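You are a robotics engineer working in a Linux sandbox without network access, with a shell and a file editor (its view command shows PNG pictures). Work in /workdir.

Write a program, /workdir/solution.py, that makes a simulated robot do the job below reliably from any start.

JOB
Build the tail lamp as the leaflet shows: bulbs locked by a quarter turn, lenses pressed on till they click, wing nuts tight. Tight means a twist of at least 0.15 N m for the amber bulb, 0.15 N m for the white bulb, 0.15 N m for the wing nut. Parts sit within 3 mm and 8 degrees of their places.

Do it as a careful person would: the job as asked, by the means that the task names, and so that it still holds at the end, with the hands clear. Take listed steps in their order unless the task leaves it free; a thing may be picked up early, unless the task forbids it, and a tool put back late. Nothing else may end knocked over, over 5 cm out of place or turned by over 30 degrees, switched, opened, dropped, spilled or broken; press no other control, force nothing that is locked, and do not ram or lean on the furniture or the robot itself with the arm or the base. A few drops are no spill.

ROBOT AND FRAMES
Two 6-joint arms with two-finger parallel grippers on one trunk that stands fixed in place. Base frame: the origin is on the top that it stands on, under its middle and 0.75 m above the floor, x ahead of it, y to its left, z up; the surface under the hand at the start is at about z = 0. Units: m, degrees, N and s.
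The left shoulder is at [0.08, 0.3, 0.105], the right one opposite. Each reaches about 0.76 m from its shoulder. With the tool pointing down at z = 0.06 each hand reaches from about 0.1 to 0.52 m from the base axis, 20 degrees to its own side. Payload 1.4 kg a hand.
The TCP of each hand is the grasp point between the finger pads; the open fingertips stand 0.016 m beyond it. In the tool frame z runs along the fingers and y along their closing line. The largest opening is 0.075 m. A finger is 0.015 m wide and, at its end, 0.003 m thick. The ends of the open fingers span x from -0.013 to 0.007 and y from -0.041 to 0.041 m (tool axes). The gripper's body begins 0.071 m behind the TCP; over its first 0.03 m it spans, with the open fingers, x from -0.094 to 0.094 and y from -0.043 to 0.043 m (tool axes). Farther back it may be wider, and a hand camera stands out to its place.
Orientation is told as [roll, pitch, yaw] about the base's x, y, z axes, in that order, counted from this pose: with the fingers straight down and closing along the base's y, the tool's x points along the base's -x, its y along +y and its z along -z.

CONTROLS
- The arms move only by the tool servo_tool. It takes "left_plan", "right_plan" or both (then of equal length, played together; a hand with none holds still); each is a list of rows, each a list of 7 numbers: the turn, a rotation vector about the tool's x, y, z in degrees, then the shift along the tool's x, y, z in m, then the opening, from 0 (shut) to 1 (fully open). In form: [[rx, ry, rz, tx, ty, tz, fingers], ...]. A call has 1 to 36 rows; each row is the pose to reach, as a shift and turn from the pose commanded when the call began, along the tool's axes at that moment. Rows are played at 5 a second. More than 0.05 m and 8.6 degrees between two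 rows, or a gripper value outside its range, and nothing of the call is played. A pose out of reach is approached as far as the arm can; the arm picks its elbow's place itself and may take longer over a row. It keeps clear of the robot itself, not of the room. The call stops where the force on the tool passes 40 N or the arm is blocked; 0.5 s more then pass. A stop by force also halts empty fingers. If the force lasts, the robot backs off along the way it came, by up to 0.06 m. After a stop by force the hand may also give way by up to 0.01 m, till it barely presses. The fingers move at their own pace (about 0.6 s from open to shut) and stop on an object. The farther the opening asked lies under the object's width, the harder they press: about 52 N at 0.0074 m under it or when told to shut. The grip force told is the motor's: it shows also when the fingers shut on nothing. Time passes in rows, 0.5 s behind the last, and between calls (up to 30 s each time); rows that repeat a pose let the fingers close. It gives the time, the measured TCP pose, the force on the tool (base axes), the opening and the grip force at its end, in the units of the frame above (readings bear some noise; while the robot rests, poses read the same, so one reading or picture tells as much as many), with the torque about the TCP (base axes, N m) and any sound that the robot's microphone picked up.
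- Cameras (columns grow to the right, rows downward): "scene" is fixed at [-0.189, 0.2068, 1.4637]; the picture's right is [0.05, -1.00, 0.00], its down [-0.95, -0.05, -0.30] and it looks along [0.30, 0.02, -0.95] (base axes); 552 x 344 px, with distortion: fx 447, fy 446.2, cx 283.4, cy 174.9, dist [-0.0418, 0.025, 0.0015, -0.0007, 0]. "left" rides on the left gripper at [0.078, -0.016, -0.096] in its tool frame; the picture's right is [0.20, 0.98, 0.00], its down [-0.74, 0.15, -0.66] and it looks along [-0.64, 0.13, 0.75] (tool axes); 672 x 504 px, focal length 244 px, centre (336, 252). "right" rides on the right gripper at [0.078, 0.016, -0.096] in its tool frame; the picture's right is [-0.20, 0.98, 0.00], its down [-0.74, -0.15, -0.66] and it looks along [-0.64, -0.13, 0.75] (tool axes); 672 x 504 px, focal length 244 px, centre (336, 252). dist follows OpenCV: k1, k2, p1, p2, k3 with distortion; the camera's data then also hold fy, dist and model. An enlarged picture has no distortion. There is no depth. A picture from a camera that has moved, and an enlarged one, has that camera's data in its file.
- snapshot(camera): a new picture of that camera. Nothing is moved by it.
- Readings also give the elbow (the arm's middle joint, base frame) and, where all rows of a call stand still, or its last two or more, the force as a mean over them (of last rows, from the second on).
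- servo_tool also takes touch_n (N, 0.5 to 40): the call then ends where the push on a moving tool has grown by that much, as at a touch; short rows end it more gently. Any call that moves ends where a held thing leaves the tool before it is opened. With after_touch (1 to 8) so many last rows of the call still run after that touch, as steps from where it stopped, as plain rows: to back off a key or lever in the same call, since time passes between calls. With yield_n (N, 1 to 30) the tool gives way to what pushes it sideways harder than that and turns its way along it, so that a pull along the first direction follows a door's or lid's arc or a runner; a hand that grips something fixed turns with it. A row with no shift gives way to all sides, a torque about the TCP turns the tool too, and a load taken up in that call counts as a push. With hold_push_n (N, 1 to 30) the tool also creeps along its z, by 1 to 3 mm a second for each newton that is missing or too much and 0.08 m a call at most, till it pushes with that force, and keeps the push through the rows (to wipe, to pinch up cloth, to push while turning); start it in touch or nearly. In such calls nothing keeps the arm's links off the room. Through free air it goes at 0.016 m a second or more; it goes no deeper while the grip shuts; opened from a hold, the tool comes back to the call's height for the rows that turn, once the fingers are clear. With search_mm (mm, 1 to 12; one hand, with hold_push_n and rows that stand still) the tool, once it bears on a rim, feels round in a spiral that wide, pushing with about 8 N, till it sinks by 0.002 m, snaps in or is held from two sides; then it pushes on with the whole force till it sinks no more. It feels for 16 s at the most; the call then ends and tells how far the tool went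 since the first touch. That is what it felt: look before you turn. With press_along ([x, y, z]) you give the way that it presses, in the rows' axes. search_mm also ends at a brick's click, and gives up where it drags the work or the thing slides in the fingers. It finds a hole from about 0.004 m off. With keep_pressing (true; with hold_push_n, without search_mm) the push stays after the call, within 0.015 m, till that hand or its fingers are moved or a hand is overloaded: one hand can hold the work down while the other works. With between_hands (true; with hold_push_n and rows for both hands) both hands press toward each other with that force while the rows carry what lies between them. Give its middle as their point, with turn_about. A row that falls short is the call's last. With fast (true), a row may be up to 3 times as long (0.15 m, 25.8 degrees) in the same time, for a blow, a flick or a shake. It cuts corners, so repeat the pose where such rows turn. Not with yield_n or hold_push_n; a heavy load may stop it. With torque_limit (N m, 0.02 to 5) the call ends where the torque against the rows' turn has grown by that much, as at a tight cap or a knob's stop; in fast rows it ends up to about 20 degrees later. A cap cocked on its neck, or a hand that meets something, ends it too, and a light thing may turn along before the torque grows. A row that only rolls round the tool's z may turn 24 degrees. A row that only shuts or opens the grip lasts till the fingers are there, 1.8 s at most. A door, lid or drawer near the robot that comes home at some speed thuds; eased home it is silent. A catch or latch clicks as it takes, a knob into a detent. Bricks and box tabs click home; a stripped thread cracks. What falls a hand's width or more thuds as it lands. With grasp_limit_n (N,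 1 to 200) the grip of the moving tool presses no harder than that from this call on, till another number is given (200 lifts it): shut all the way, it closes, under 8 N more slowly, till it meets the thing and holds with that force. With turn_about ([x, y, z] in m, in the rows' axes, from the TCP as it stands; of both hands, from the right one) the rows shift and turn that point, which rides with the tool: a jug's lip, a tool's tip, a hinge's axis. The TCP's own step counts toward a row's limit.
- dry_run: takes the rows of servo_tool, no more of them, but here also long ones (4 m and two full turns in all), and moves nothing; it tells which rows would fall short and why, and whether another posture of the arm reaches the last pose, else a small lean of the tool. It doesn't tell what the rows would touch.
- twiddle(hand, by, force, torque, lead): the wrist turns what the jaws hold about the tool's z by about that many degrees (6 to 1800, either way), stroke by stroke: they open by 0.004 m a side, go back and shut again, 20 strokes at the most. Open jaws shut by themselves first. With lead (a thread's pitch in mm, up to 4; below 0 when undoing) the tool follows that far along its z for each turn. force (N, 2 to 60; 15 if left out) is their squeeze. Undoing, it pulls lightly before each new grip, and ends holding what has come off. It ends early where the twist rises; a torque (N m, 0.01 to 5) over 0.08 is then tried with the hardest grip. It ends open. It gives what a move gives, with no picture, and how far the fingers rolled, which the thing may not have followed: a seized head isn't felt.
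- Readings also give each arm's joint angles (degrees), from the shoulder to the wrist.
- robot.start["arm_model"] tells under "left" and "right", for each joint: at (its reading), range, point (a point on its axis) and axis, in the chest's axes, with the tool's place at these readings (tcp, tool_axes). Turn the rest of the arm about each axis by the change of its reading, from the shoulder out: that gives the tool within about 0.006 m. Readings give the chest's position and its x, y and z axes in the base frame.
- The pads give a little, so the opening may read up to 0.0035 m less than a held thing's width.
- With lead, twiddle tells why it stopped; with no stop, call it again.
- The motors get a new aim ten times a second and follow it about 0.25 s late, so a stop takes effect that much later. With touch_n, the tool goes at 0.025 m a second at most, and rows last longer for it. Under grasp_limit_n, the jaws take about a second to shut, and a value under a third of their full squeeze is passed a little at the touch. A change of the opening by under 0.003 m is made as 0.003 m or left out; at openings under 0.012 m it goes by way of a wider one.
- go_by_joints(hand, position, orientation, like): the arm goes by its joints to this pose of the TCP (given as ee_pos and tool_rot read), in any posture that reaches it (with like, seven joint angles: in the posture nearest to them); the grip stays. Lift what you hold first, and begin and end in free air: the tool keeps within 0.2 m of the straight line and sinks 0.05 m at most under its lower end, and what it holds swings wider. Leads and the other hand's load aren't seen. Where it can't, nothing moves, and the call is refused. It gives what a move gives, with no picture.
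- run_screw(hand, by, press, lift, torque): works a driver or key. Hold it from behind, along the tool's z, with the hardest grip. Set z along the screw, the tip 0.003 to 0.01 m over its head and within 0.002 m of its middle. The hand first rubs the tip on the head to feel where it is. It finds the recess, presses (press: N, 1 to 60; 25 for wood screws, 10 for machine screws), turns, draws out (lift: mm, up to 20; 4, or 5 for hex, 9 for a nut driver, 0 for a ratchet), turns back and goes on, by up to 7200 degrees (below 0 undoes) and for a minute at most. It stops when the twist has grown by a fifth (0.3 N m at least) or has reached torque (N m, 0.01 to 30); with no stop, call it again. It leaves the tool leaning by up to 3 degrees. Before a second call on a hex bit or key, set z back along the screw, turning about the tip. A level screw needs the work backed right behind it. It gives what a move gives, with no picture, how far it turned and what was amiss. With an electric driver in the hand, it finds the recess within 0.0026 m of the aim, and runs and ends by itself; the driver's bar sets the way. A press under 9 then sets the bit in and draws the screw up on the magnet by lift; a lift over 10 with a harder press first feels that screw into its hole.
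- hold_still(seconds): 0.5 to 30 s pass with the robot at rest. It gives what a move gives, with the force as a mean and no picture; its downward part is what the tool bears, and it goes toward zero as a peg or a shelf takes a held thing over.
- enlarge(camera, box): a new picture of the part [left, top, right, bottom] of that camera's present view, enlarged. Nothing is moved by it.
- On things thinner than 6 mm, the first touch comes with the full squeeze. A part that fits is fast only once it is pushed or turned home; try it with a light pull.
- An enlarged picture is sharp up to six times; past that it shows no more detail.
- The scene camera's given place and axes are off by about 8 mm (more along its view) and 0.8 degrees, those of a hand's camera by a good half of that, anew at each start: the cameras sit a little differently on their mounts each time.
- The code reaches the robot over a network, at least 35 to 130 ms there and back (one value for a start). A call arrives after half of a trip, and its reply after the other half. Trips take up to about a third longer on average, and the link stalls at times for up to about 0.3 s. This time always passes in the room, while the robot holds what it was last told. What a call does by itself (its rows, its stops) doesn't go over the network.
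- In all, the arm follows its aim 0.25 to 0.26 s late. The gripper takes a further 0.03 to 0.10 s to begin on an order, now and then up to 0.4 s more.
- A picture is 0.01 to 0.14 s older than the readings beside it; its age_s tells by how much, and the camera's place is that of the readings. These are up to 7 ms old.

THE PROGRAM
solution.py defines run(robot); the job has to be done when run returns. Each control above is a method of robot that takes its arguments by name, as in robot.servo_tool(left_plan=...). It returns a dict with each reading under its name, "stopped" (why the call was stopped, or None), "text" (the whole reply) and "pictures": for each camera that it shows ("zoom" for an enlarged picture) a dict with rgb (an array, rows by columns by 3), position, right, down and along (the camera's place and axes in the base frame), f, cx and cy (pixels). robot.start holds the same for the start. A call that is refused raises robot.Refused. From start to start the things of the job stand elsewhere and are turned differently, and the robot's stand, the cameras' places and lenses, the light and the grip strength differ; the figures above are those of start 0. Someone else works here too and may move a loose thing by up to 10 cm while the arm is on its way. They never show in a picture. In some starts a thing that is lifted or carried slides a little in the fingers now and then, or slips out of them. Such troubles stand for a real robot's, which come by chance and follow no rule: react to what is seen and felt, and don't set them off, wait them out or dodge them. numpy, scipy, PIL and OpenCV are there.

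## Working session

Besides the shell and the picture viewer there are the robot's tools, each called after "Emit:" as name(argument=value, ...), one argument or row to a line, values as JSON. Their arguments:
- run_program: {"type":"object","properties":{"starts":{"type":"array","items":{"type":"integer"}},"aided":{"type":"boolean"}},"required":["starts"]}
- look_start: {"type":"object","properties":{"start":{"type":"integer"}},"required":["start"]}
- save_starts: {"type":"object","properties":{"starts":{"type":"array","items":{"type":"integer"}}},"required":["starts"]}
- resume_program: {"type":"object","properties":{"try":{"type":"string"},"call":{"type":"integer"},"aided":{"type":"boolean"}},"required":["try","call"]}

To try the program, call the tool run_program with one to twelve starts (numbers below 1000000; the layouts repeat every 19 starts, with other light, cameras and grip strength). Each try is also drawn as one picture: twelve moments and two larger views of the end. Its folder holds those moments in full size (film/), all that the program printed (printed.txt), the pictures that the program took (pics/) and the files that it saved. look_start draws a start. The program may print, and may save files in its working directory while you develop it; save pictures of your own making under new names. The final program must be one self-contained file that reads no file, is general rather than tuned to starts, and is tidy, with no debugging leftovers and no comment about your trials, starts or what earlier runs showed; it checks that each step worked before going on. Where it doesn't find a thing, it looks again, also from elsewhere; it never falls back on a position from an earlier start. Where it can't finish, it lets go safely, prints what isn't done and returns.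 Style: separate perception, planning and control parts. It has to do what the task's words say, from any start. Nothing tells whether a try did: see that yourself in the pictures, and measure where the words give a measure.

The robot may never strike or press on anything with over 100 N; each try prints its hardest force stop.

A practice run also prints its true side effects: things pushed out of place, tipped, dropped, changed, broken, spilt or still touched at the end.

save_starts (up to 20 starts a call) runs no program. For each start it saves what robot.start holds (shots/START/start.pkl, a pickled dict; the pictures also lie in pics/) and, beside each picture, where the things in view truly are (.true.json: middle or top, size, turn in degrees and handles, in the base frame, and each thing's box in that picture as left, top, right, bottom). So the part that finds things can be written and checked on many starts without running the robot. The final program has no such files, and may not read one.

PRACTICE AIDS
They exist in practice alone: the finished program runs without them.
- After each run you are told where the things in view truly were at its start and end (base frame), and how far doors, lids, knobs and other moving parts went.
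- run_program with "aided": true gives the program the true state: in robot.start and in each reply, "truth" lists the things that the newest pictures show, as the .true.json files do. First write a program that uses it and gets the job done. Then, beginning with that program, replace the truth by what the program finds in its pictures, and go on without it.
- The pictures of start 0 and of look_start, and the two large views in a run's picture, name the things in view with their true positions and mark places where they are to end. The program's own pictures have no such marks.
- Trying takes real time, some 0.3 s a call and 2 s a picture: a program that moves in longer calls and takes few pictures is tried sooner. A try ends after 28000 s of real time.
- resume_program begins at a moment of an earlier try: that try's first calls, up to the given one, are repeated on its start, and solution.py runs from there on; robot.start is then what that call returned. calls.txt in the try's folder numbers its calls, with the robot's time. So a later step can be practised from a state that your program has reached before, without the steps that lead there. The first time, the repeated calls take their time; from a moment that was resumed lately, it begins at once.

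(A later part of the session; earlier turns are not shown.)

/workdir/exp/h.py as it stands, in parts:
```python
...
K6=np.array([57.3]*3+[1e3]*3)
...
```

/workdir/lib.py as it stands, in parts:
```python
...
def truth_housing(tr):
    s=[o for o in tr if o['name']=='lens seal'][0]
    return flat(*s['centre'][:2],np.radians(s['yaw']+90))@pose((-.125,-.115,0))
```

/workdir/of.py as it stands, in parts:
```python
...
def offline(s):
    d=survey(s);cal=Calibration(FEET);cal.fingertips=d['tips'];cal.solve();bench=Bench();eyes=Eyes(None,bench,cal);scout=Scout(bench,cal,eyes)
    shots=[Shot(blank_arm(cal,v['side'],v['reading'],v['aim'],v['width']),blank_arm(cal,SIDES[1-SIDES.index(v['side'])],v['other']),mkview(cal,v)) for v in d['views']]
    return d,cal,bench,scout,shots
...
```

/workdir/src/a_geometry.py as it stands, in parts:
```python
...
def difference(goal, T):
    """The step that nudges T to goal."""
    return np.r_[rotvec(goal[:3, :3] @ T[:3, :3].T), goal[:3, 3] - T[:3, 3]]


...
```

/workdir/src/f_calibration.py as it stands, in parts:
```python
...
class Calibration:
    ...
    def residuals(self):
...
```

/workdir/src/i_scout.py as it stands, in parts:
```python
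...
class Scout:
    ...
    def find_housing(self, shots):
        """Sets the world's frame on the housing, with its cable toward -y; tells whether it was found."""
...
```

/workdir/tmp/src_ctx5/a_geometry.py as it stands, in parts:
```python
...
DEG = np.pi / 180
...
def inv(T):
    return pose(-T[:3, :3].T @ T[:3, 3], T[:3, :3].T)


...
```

View /workdir/tmp/a.png

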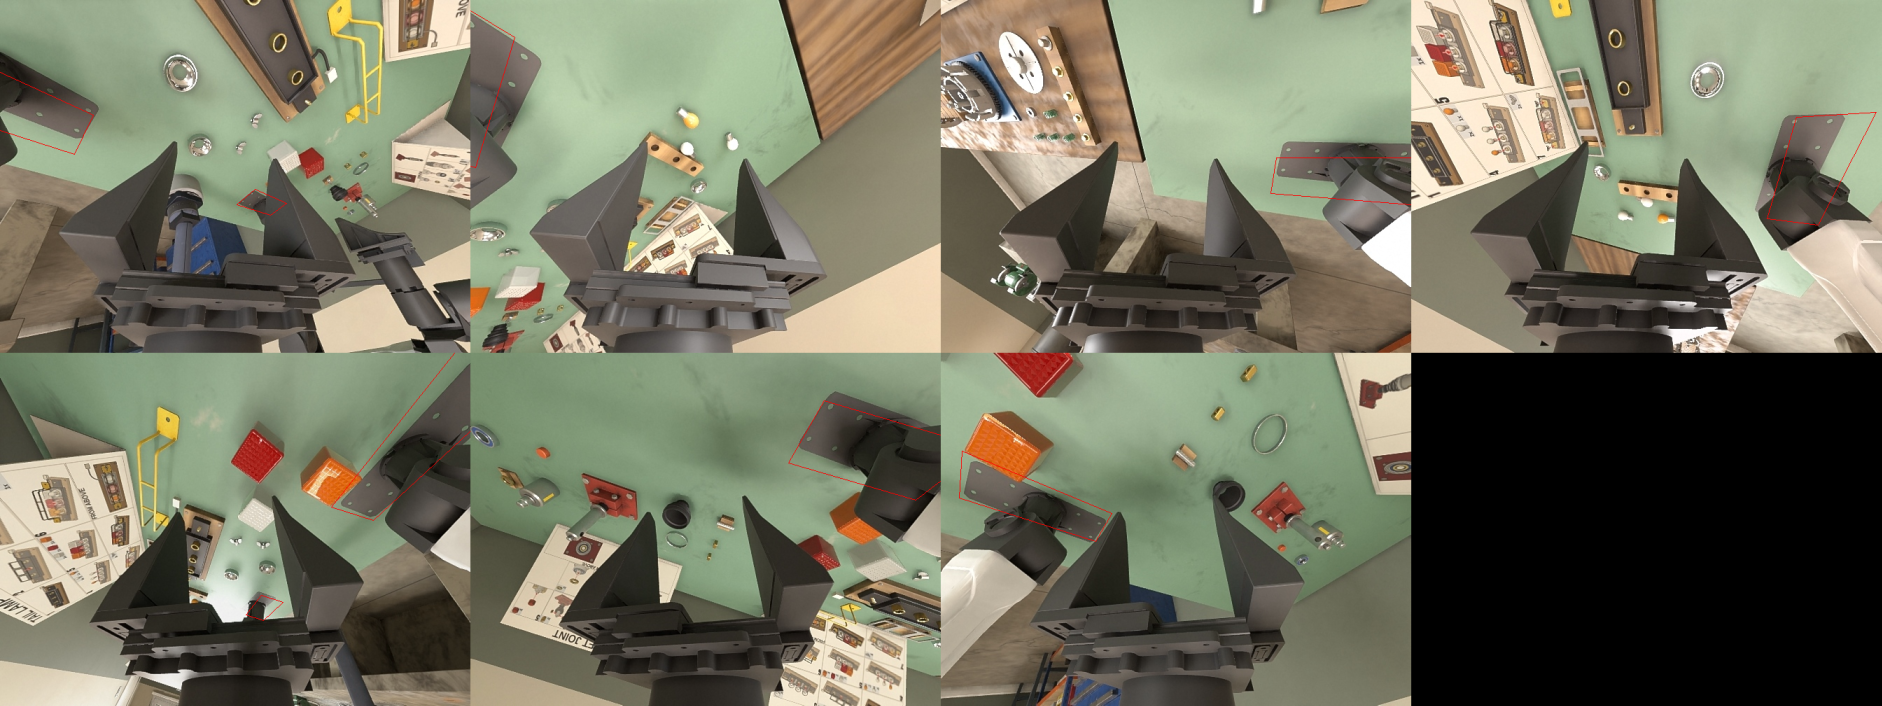

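View /workdir/tmp/c.png

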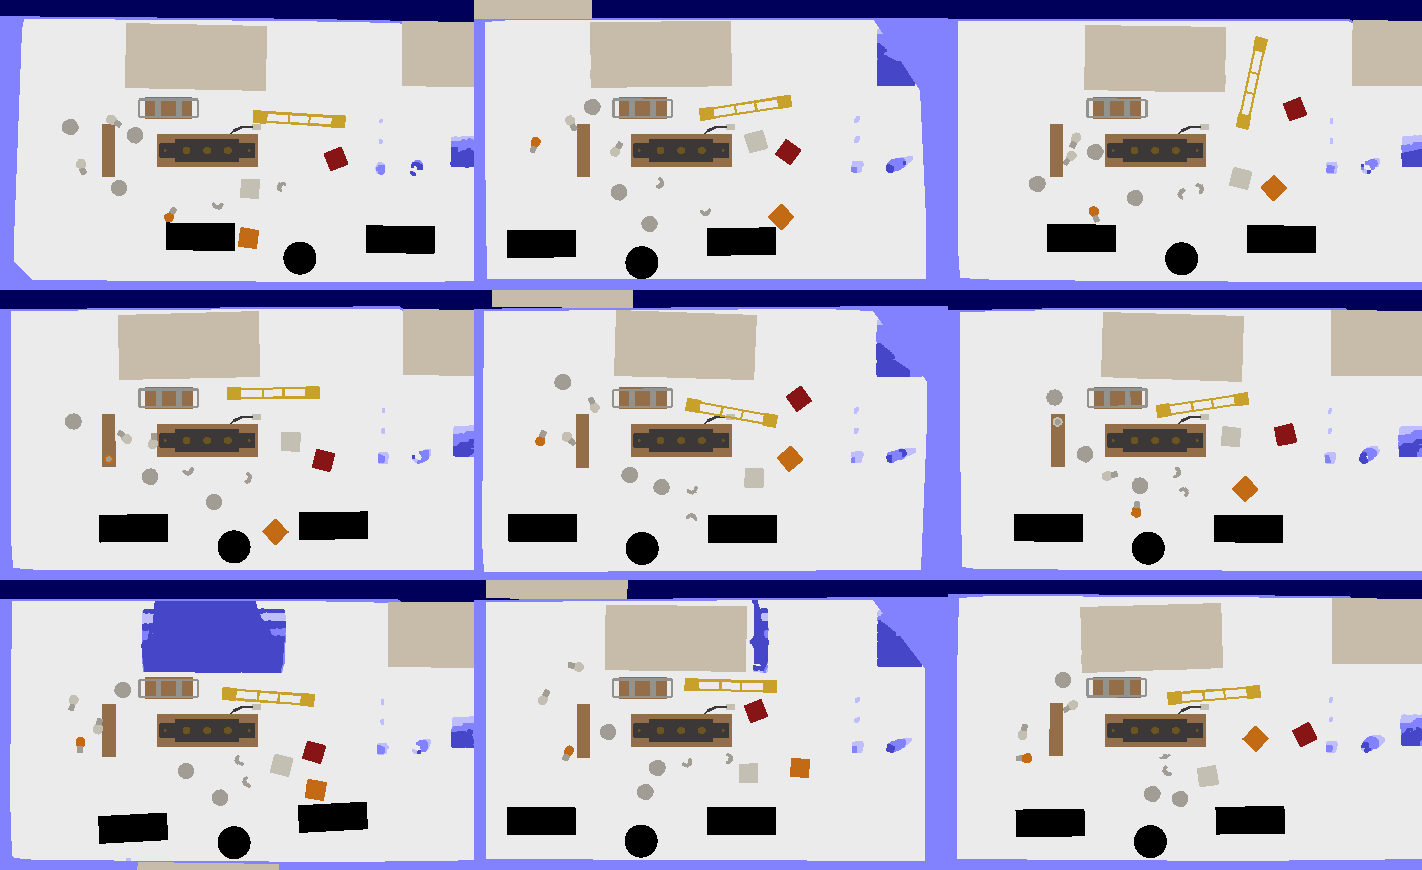

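```bash
cd /workdir; python3 - <<'E'
from of import *
for s in (34,26):
    d,cal,bench,scout,shots=offline(s);H=truth_housing(d['truth'])
    a0=cal.add_sighting
    def add(*a): a0(*a);print(a[0],(difference(cal.base,inv(H))*K6)[2:5],np.sqrt(np.diag(cal.covariance))[40:]*(1e3,1e3,57),np.round(a[1]/DEG))
    cal.add_sighting=add
    scout.find_housing(shots);print(cal.prior[40:]*(1e3,1e3,57))
    for e,J,w in cal.residuals(): print(e*K6,round(e@w@e,1))
E
```

```text
left [ -4.83 -17.82  12.87] [9.22 7.72 1.83] [-26. -25. 106.  82.   1.  88.]
right [-0.81  2.17  1.35] [5.46 5.21 1.19] [ 50. -23. 106.  82.   0.  89.]
left [ 0.28 -3.65  1.92] [4.59 4.26 0.98] [-50. -24. 106.  82.   0. -90.]
left [ 1.28 -8.04  0.59] [4.09 3.05 0.8 ] [-20. -24. 106.  83.  -0. -90.]
left [ 1.79 -9.82 -1.09] [3.9  2.42 0.71] [-1. 25. 75. 80. -1. -1.]
right [ 1.99 -8.6  -1.68] [3.48 2.3  0.64] [ 55. -23. 107.  82.  -0. -90.]
left [ 2.02 -9.49 -0.99] [3.44 1.96 0.64] [  6. -23. 106.  82.   0.  90.]
right [ 2.77 -5.42 -1.51] [1.57 1.33 0.3 ] [-65. -24. 106.  82.  -0. -89.]
left [ 2.85 -5.98 -1.92] [1.51 1.16 0.29] [ 66. -23. 105.  83.  -0.  91.]
left [ 3.   -6.32 -1.11] [1.47 1.06 0.28] [ 10. -23. 106.  82.  -0. -90.]
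left [ 3.11 -6.61 -0.75] [1.42 0.93 0.27] [-55. -23. 106.  82.  -0.  91.]
right [ 3.13 -6.5  -0.74] [1.36 0.91 0.26] [ 24. -23. 106.  82.   0. -91.]
[-334.55  -41.78   -7.62]
[ 0.39  0.91  0.35  4.02 -0.49  5.04] 2.8
[ 0.29  0.11  0.36  1.85 -2.71 -0.82] 0.9
[-0.1   1.19 -0.22  5.59  2.92  4.18] 3.0
[-0.27  0.66 -0.16  3.13  0.86  2.19] 1.7
[-0.57  0.08 -0.27 -0.12  2.49  1.24] 1.1
[ 0.16 -0.21  0.07 -0.29 -1.1  -1.4 ] 0.6
[ 0.08  0.11  0.13  0.96 -0.23  0.01] 0.9
[ 0.29 -0.06 -0.1  -3.3  -5.27 -0.57] 0.8
[-0.07  0.19 -0.03  0.31 -1.1  -1.19] 1.2
[ 0.12 -0.06  0.04  0.53  0.35 -0.06] 1.5
[ 0.15 -0.14 -0.03 -1.64 -0.9  -0.18] 1.4
[ 0.11 -0.05  0.11  0.11 -0.53  0.1 ] 0.3
[ 0.37 -0.17  0.06  0.42  0.9   0.09] 0.3
[-0.01  0.09 -0.05 -0.2   0.01 -0.2 ] 0.1
left [-1.28  2.8   5.94] [7.78 6.79 1.94] [-55. -22. 106.  82.   0.  90.]
right [-0.    7.33  0.42] [4.75 4.91 1.17] [ 50. -23. 105.  83.   0.  90.]
left [-1.07 12.09  3.45] [3.86 2.52 0.73] [-1. 25. 77. 79. -1. -1.]
left [-1.06 12.06  3.22] [3.79 2.08 0.72] [-50. -23. 106.  82.   0. -90.]
left [-1.04 11.98  3.06] [3.78 1.96 0.72] [-21. -24. 106.  82.   0. -91.]
right [-1.   12.17  2.94] [3.35 1.86 0.64] [ 55. -22. 106.  82.  -0. -90.]
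left [-0.96 12.17  2.32] [3.34 1.74 0.64] [-25. -24. 107.  83.   0.  90.]
left [-0.95 12.26  1.82] [3.33 1.52 0.63] [  5. -23. 105.  82.  -0.  90.]
left [-0.95 12.38  1.44] [3.32 1.34 0.63] [ 65. -23. 106.  82.   0.  90.]
right [-0.62 14.14  1.25] [1.74 1.04 0.33] [ -6. -23. 106.  82.   0. -90.]
right [-0.67 13.86  1.36] [1.39 0.94 0.27] [-66. -23. 106.  82.  -0. -90.]
[-344.  -80.    0.]
[ 0.01 -0.43 -0.11 -1.32  0.19 -1.29] 1.5
[ 0.12  0.03  0.06  0.77 -0.67 -0.66] 0.2
[ 0.36 -0.42  0.08 -0.7  -1.36  0.1 ] 1.4
[-0.13 -0.03 -0.04 -0.35  0.69 -0.35] 0.2
[-0.13 -0.04  0.14 -0.14  0.6   0.1 ] 0.7
[-0.   -0.17  0.01 -0.7   0.07 -0.06] 0.1
[-0.01 -0.01  0.01 -0.33 -0.37 -0.43] 0.2
[ 0.08  0.    0.07 -0.49 -0.8   0.19] 0.2
[-0.11  0.02 -0.04 -0.33  0.02 -0.24] 0.4
[-0.08  0.07  0.02  0.45  1.43  0.52] 0.1
[ 0.14 -0.25 -0.03 -2.84 -2.24 -1.46] 0.2
[-0.29  0.15 -0.14 -0.06 -0.3   0.02] 0.6
[-0.05  0.06  0.13 -0.03  0.09  0.05] 0.2
```

```bash
cd /workdir && ls && wc -l src/*.py
```

```text
an1.py
an2.py
an3.py
an4.py
an5.py
an6.py
build.py
ckl.py
dev.py
eng.py
exp
lib.py
mk.py
mont.py
of.py
pics
rec.py
runs
sf.py
sf2.py
sf3.py
shots
show.py
solution.py
src
start0
sv.py
t1.py
t10.py
t11.py
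t12.py
t13.py
t14.py
t15.py
t16.py
t17.py
t18.py
t19.py
t2.py
t20.py
t21.py
t22.py
t23.py
t24.py
t25.py
t26.py
t27.py
t28.py
t29.py
t3.py
t30.py
t31.py
t4.py
t5.py
t6.py
t7.py
t8.py
t9.py
tmp
  113 src/a_geometry.py
   69 src/b_kinematics.py
  134 src/c_solids.py
  287 src/d_models.py
  262 src/e_outline.py
  120 src/f_calibration.py
   94 src/g_eyes.py
  159 src/h_charts.py
  139 src/i_scout.py
   93 src/k_paths.py
  172 src/l_routes.py
  203 src/m_arm.py
  109 src/n_hands.py
   15 src/z_job.py
 1969 total
```

```bash
cd /workdir && cat src/a_geometry.py src/b_kinematics.py src/c_solids.py
```

```text
"""Builds the tail lamp of the leaflet with two soft arms and their hand cameras.

The file has five parts: geometry and models, perception, planning, control and the job's steps.
Lengths are in metres and angles in radians; a pose is a 4 x 4 matrix.
"""
import copy
import heapq
import itertools
from dataclasses import dataclass, field

import cv2
import numpy as np
from scipy.ndimage import distance_transform_edt
from scipy.spatial import ConvexHull
from scipy.spatial.transform import Rotation

# ======================================================================================
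# Geometry
# ======================================================================================

MM = 1e-3
DEG = np.pi / 180
EX, EY, EZ = np.eye(3)
TOOL_DOWN = np.diag([-1.0, 1.0, -1.0])
SIDES = ("left", "right")


class Trouble(Exception):
    """A step did not work out."""


def pose(position=(0, 0, 0), axes=None):
    T = np.eye(4)
    T[:3, 3] = position
    if axes is not None:
        T[:3, :3] = axes
    return T


def rot(vector):
    return cv2.Rodrigues(np.asarray(vector, float))[0]


def rotvec(axes):
    return Rotation.from_matrix(axes[..., :3, :3]).as_rotvec()


def flat(x, y, yaw=0.0, z=0.0):
    return pose((x, y, z), rot(EZ * yaw))


def yaw_of(T):
    return np.arctan2(T[1, 0], T[0, 0])


def inv(T):
    return pose(-T[:3, :3].T @ T[:3, 3], T[:3, :3].T)


def apply(T, points):
    return np.asarray(points) @ T[:3, :3].T + T[:3, 3]


def shifted(T, shift):
    return pose(T[:3, 3] + shift, T[:3, :3])


def nudged(T, step):
    """T turned about its own origin by step[:3] and shifted by step[3:], both in the outer axes."""
    return pose(T[:3, 3] + step[3:], rot(step[:3]) @ T[:3, :3])


def difference(goal, T):
    """The step that nudges T to goal."""
    return np.r_[rotvec(goal[:3, :3] @ T[:3, :3].T), goal[:3, 3] - T[:3, 3]]


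def lever(arm):
    """Turns a step about one point into the same step about a point that lies so far from it."""
    A = np.eye(6)
    A[3:, :3] = np.cross(np.eye(3), arm).T
    return A


def norm(vector):
    return np.linalg.norm(vector, axis=-1)


def unit(vector):
    return vector / norm(vector)[..., None]


def wrap(angle, period=2 * np.pi):
    return (angle + period / 2) % period - period / 2


def tilt_of(T):
    return np.arccos(np.clip(T[2, 2], -1, 1))


def square(centre, half):
    return np.asarray(centre)[:2] + half * np.array([(-1, -1), (1, -1), (1, 1), (-1, 1)])


def axis_turns(axis, angles):
    """Rotation matrices about the x, y or z axis (0, 1, 2) for an array of angles."""
    i, j = (axis + 1) % 3, (axis + 2) % 3
    R = np.zeros(np.shape(angles) + (3, 3))
    R[..., axis, axis] = 1
    R[..., i, i] = R[..., j, j] = np.cos(angles)
    R[..., j, i] = np.sin(angles)
    R[..., i, j] = -R[..., j, i]
    return R


# ======================================================================================
# The arms' kinematics
# ======================================================================================

SHOULDER = np.array([0.02, 0.0, 0.105])
UPPER_ARM = np.array([0.0, 0.0, 0.264])
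FOREARM = np.array([0.245, 0.0, 0.06])
WRIST = np.array([0.0, 0.0, -0.074])
TOOL = np.array([0.044, 0.0, 0.1662])
JOINT_LOW = np.array([-148, -88, 2, -88, -88, -118]) * DEG
JOINT_HIGH = np.array([148, 118, 175, 88, 88, 118]) * DEG
JOINT_SIGN = {"left": np.array([-1, 1, 1, 1, 1, -1]), "right": np.array([1, 1, 1, 1, -1, 1])}
JOINT_ZERO = np.array([0, 0, 0, 0, 90, 0])
MOUNT = {
    "left": pose((0.0781, -0.0164, -0.096), rot(EZ * -11.7 * DEG) @ rot(EY * -41.05 * DEG) @ rot(EZ * 90 * DEG)),
    "right": pose((0.0781, 0.016, -0.0955), rot(EZ * 11.7 * DEG) @ rot(EY * -41.05 * DEG) @ rot(EZ * 90 * DEG)),
}


def chain(q):
    """Tool poses, joint points and joint axes for joint angles q (..., 6), in the frame of the arm's foot."""
    q = np.asarray(q, float)
    swing = axis_turns(2, q[..., 0])
    upper = swing @ axis_turns(1, q[..., 1])
    fore = upper @ axis_turns(1, q[..., 2] - np.pi / 2)
    hand = fore @ axis_turns(1, q[..., 3] - np.pi / 2)
    tool = hand @ axis_turns(0, q[..., 4]) @ TOOL_DOWN @ axis_turns(2, q[..., 5])
    shoulder = swing @ SHOULDER
    elbow = shoulder + upper @ UPPER_ARM
    bend = elbow + fore @ FOREARM
    wrist = bend + hand @ WRIST
    T = np.zeros(q.shape[:-1] + (4, 4))
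    T[..., :3, :3], T[..., :3, 3], T[..., 3, 3] = tool, wrist + tool @ TOOL, 1
    across = swing[..., 1]
    points = np.stack([0 * shoulder, shoulder, elbow, bend, wrist, wrist], -2)
    axes = np.stack([swing[..., 2], across, across, across, hand[..., 0], tool[..., 2]], -2)
    return T, points, axes


def solve_chain(T):
    """Joint angles (..., 6) for tool poses in the frame of the arm's foot; NaN where too far."""
    wrist = T[..., :3, 3] - T[..., :3, :3] @ TOOL
    swing = np.arctan2(wrist[..., 1], wrist[..., 0])
    M = axis_turns(2, -swing) @ T[..., :3, :3] @ TOOL_DOWN
    pitch = np.arctan2(M[..., 0, 2], M[..., 2, 2])
    lean = -np.arcsin(np.clip(M[..., 1, 2], -1, 1))
    roll = -np.arctan2(M[..., 1, 0], M[..., 1, 1])
    r = norm(wrist[..., :2]) - SHOULDER[0] - WRIST[2] * np.sin(pitch)
    z = wrist[..., 2] - SHOULDER[2] - WRIST[2] * np.cos(pitch)
    a, b = UPPER_ARM[2], norm(FOREARM)
    cosine = (r * r + z * z - a * a - b * b) / (2 * a * b)
    fold = np.arccos(np.where(np.abs(cosine) < 1, cosine, np.nan))
    shoulder = np.arctan2(r, z) - np.arctan2(b * np.sin(fold), a + b * np.cos(fold))
    elbow = fold + np.arctan2(FOREARM[2], FOREARM[0])
    return np.stack([swing, shoulder, elbow, pitch + np.pi - shoulder - elbow, lean, roll], -1)


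def joint_room(q):
    """How far joint angles are from the nearest end of a range; negative beyond it or out of reach."""
    return np.nan_to_num(np.minimum(q - JOINT_LOW, JOINT_HIGH - q).min(-1), nan=-1.0)


def jacobian(q, point=None):
    """Turn and shift (6 x 6) of a point riding with the tool per radian of each joint, in the foot's frame."""
    T, points, axes = chain(q)
    at = T[:3, 3] if point is None else apply(T, point)
    return np.vstack([axes.T, np.cross(axes, at - points).T])


# ======================================================================================
# Solids: convex pieces for the pictures, blocks and balls for keeping clear
# ======================================================================================

COLOURS = {
    "table": (125, 160, 125), "wood": (175, 130, 85), "dark": (72, 66, 66), "brass": (125, 100, 40),
    "yellow": (235, 190, 50), "white": (230, 225, 210), "amber": (230, 125, 25), "red": (160, 25, 25),
    "rubber": (175, 172, 165), "steel": (190, 185, 175), "finger": (58, 56, 54), "paper": (235, 222, 200),
    "frosted": (160, 180, 155), "unknown": (128, 128, 128),
}
MATERIAL = {name: index for index, name in enumerate(COLOURS)}
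VARIED = [MATERIAL[name] for name in ("brass", "steel", "paper", "unknown")]


class Solid:
    """The convex hull of some points. Only the outlines of traced solids are sought in pictures."""

    def __init__(self, points, material, traced=True):
        hull = ConvexHull(points)
        self.points = np.asarray(points, float)
        self.planes = np.unique(np.round(hull.equations, 6), axis=0).astype(np.float32)
        self.centre = (self.points.min(0) + self.points.max(0)) / 2
        self.radius = norm(self.points - self.centre).max()
        self.material, self.traced = MATERIAL[material], traced

    def depth_along(self, origin, rays):
        """Where each ray enters the solid, in lengths of the ray; infinite for a miss."""
        height = self.planes[:, :3] @ origin + self.planes[:, 3]
        slope = rays @ self.planes[:, :3].T
        at = -height / np.where(np.abs(slope) < 1e-9, 1e-9, slope)
        enter = np.where(slope <= -1e-9, at, -np.inf).max(1)
        leave = np.where(slope > -1e-9, at, np.inf).min(1)
        return np.where((enter < leave) & (enter > 0), enter, np.inf)


class Rim:
    """A round edge of a shiny part. It hides nothing, and shows where its face (outward, upward) is toward the eye."""

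    radius, material, traced = 0.0, MATERIAL["steel"], True

    def __init__(self, radius, height, face=(0, 1), y=0.0):
        self.points = lathe([(radius, height)], y=y, sides=48)
        self.centre = self.points.mean(0)
        self.faces = face[0] * unit(self.points - self.centre) + face[1] * EZ


def prism(outline, low, high):
    return np.array([(x, y, z) for z in (low, high) for x, y in outline])


def slab(half_x, half_y, low, high, x=0.0, y=0.0, corner=0.0):
    turns = np.array([0, 30, 60, 90] if corner else [0]) * DEG
    return prism([(x + i * (half_x - corner + corner * np.cos(a)), y + j * (half_y - corner + corner * np.sin(a)))
                  for i in (-1, 1) for j in (-1, 1) for a in turns], low, high)


def bevelled(half_x, half_y, low, high, bevel=MM):
    return np.vstack([slab(half_x, half_y - bevel, low + bevel, high - bevel),
                      slab(half_x - bevel, half_y, low + bevel, high - bevel),
                      slab(half_x - bevel, half_y - bevel, low, high)])


def lathe(profile, x=0.0, y=0.0, sides=24):
    """Rings of (radius, height) round an upright axis."""
    turns = np.arange(sides) * 2 * np.pi / sides
    ring = np.c_[np.cos(turns), np.sin(turns)] * (1 + (np.pi / sides) ** 2 / 3)
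    return np.vstack([np.c_[ring * radius + (x, y), np.full(sides, z)] for radius, z in profile])


def frame_along(start, end):
    """A pose at start whose z points to end."""
    z = unit(np.subtract(end, start, dtype=float))
    x = unit(np.cross(EY if abs(z[1]) < 0.9 else EZ, z))
    return pose(start, np.c_[x, np.cross(z, x), z])


def rod(start, end, radius):
    length = norm(np.subtract(end, start))
    return apply(frame_along(start, end), lathe([(radius, 0), (radius, length)], sides=10))


@dataclass
class Block:
    """A box whose upright edges may be rounded, as far as to a cylinder."""
    pose: np.ndarray
    half: tuple
    corner: float = 0.0

    def placed(self, T):
        return Block(T @ self.pose, self.half, self.corner)

    def solid(self):
        return Solid(apply(self.pose, slab(*self.half[:2], -self.half[2], self.half[2], corner=0.99 * self.corner)),
                     "unknown")

    def distance(self, points):
        beyond = np.abs((points - self.pose[:3, 3]) @ self.pose[:3, :3]) - self.half
        x, y = beyond[..., 0] + self.corner, beyond[..., 1] + self.corner
        aside = np.hypot(np.maximum(x, 0), np.maximum(y, 0)) + np.minimum(np.maximum(x, y), 0) - self.corner
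        above = beyond[..., 2]
        return np.hypot(np.maximum(aside, 0), np.maximum(above, 0)) + np.minimum(np.maximum(aside, above), 0)


class Patch:
    """Cells of a grid on the table on which something of a certain height stands."""

    def __init__(self, cells, low, cell, height):
        self.aside, self.low, self.cell, self.height = distance_transform_edt(~cells, cell) - cell / 2, low, cell, height
        self.pose, self.half = np.eye(4), (10.0, 10.0, height)

    def distance(self, points):
        at = np.clip(np.round((points[..., :2] - self.low) / self.cell).astype(int), 0, np.array(self.aside.shape) - 1)
        return np.hypot(np.maximum(self.aside[at[..., 0], at[..., 1]], 0), np.maximum(points[..., 2] - self.height, 0))


def block(half_x, half_y, low, high, x=0.0, y=0.0, corner=0.0):
    return Block(pose((x, y, (low + high) / 2)), (half_x, half_y, (high - low) / 2), corner)


def post(radius, low, high, x=0.0, y=0.0):
    return block(radius, radius, low, high, x, y, radius)


def beam(start, end, radius):
    half = norm(np.subtract(end, start)) / 2
    return Block(frame_along(start, end) @ pose(EZ * half), (radius, radius, half + radius / 2), radius)


def beads(start, end, radius, pitch):
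    """Balls (x, y, z, radius) in a row."""
    count = int(np.ceil(norm(np.subtract(end, start)) / pitch)) + 1
    return np.c_[np.linspace(start, end, count), np.full(count, radius)]
```

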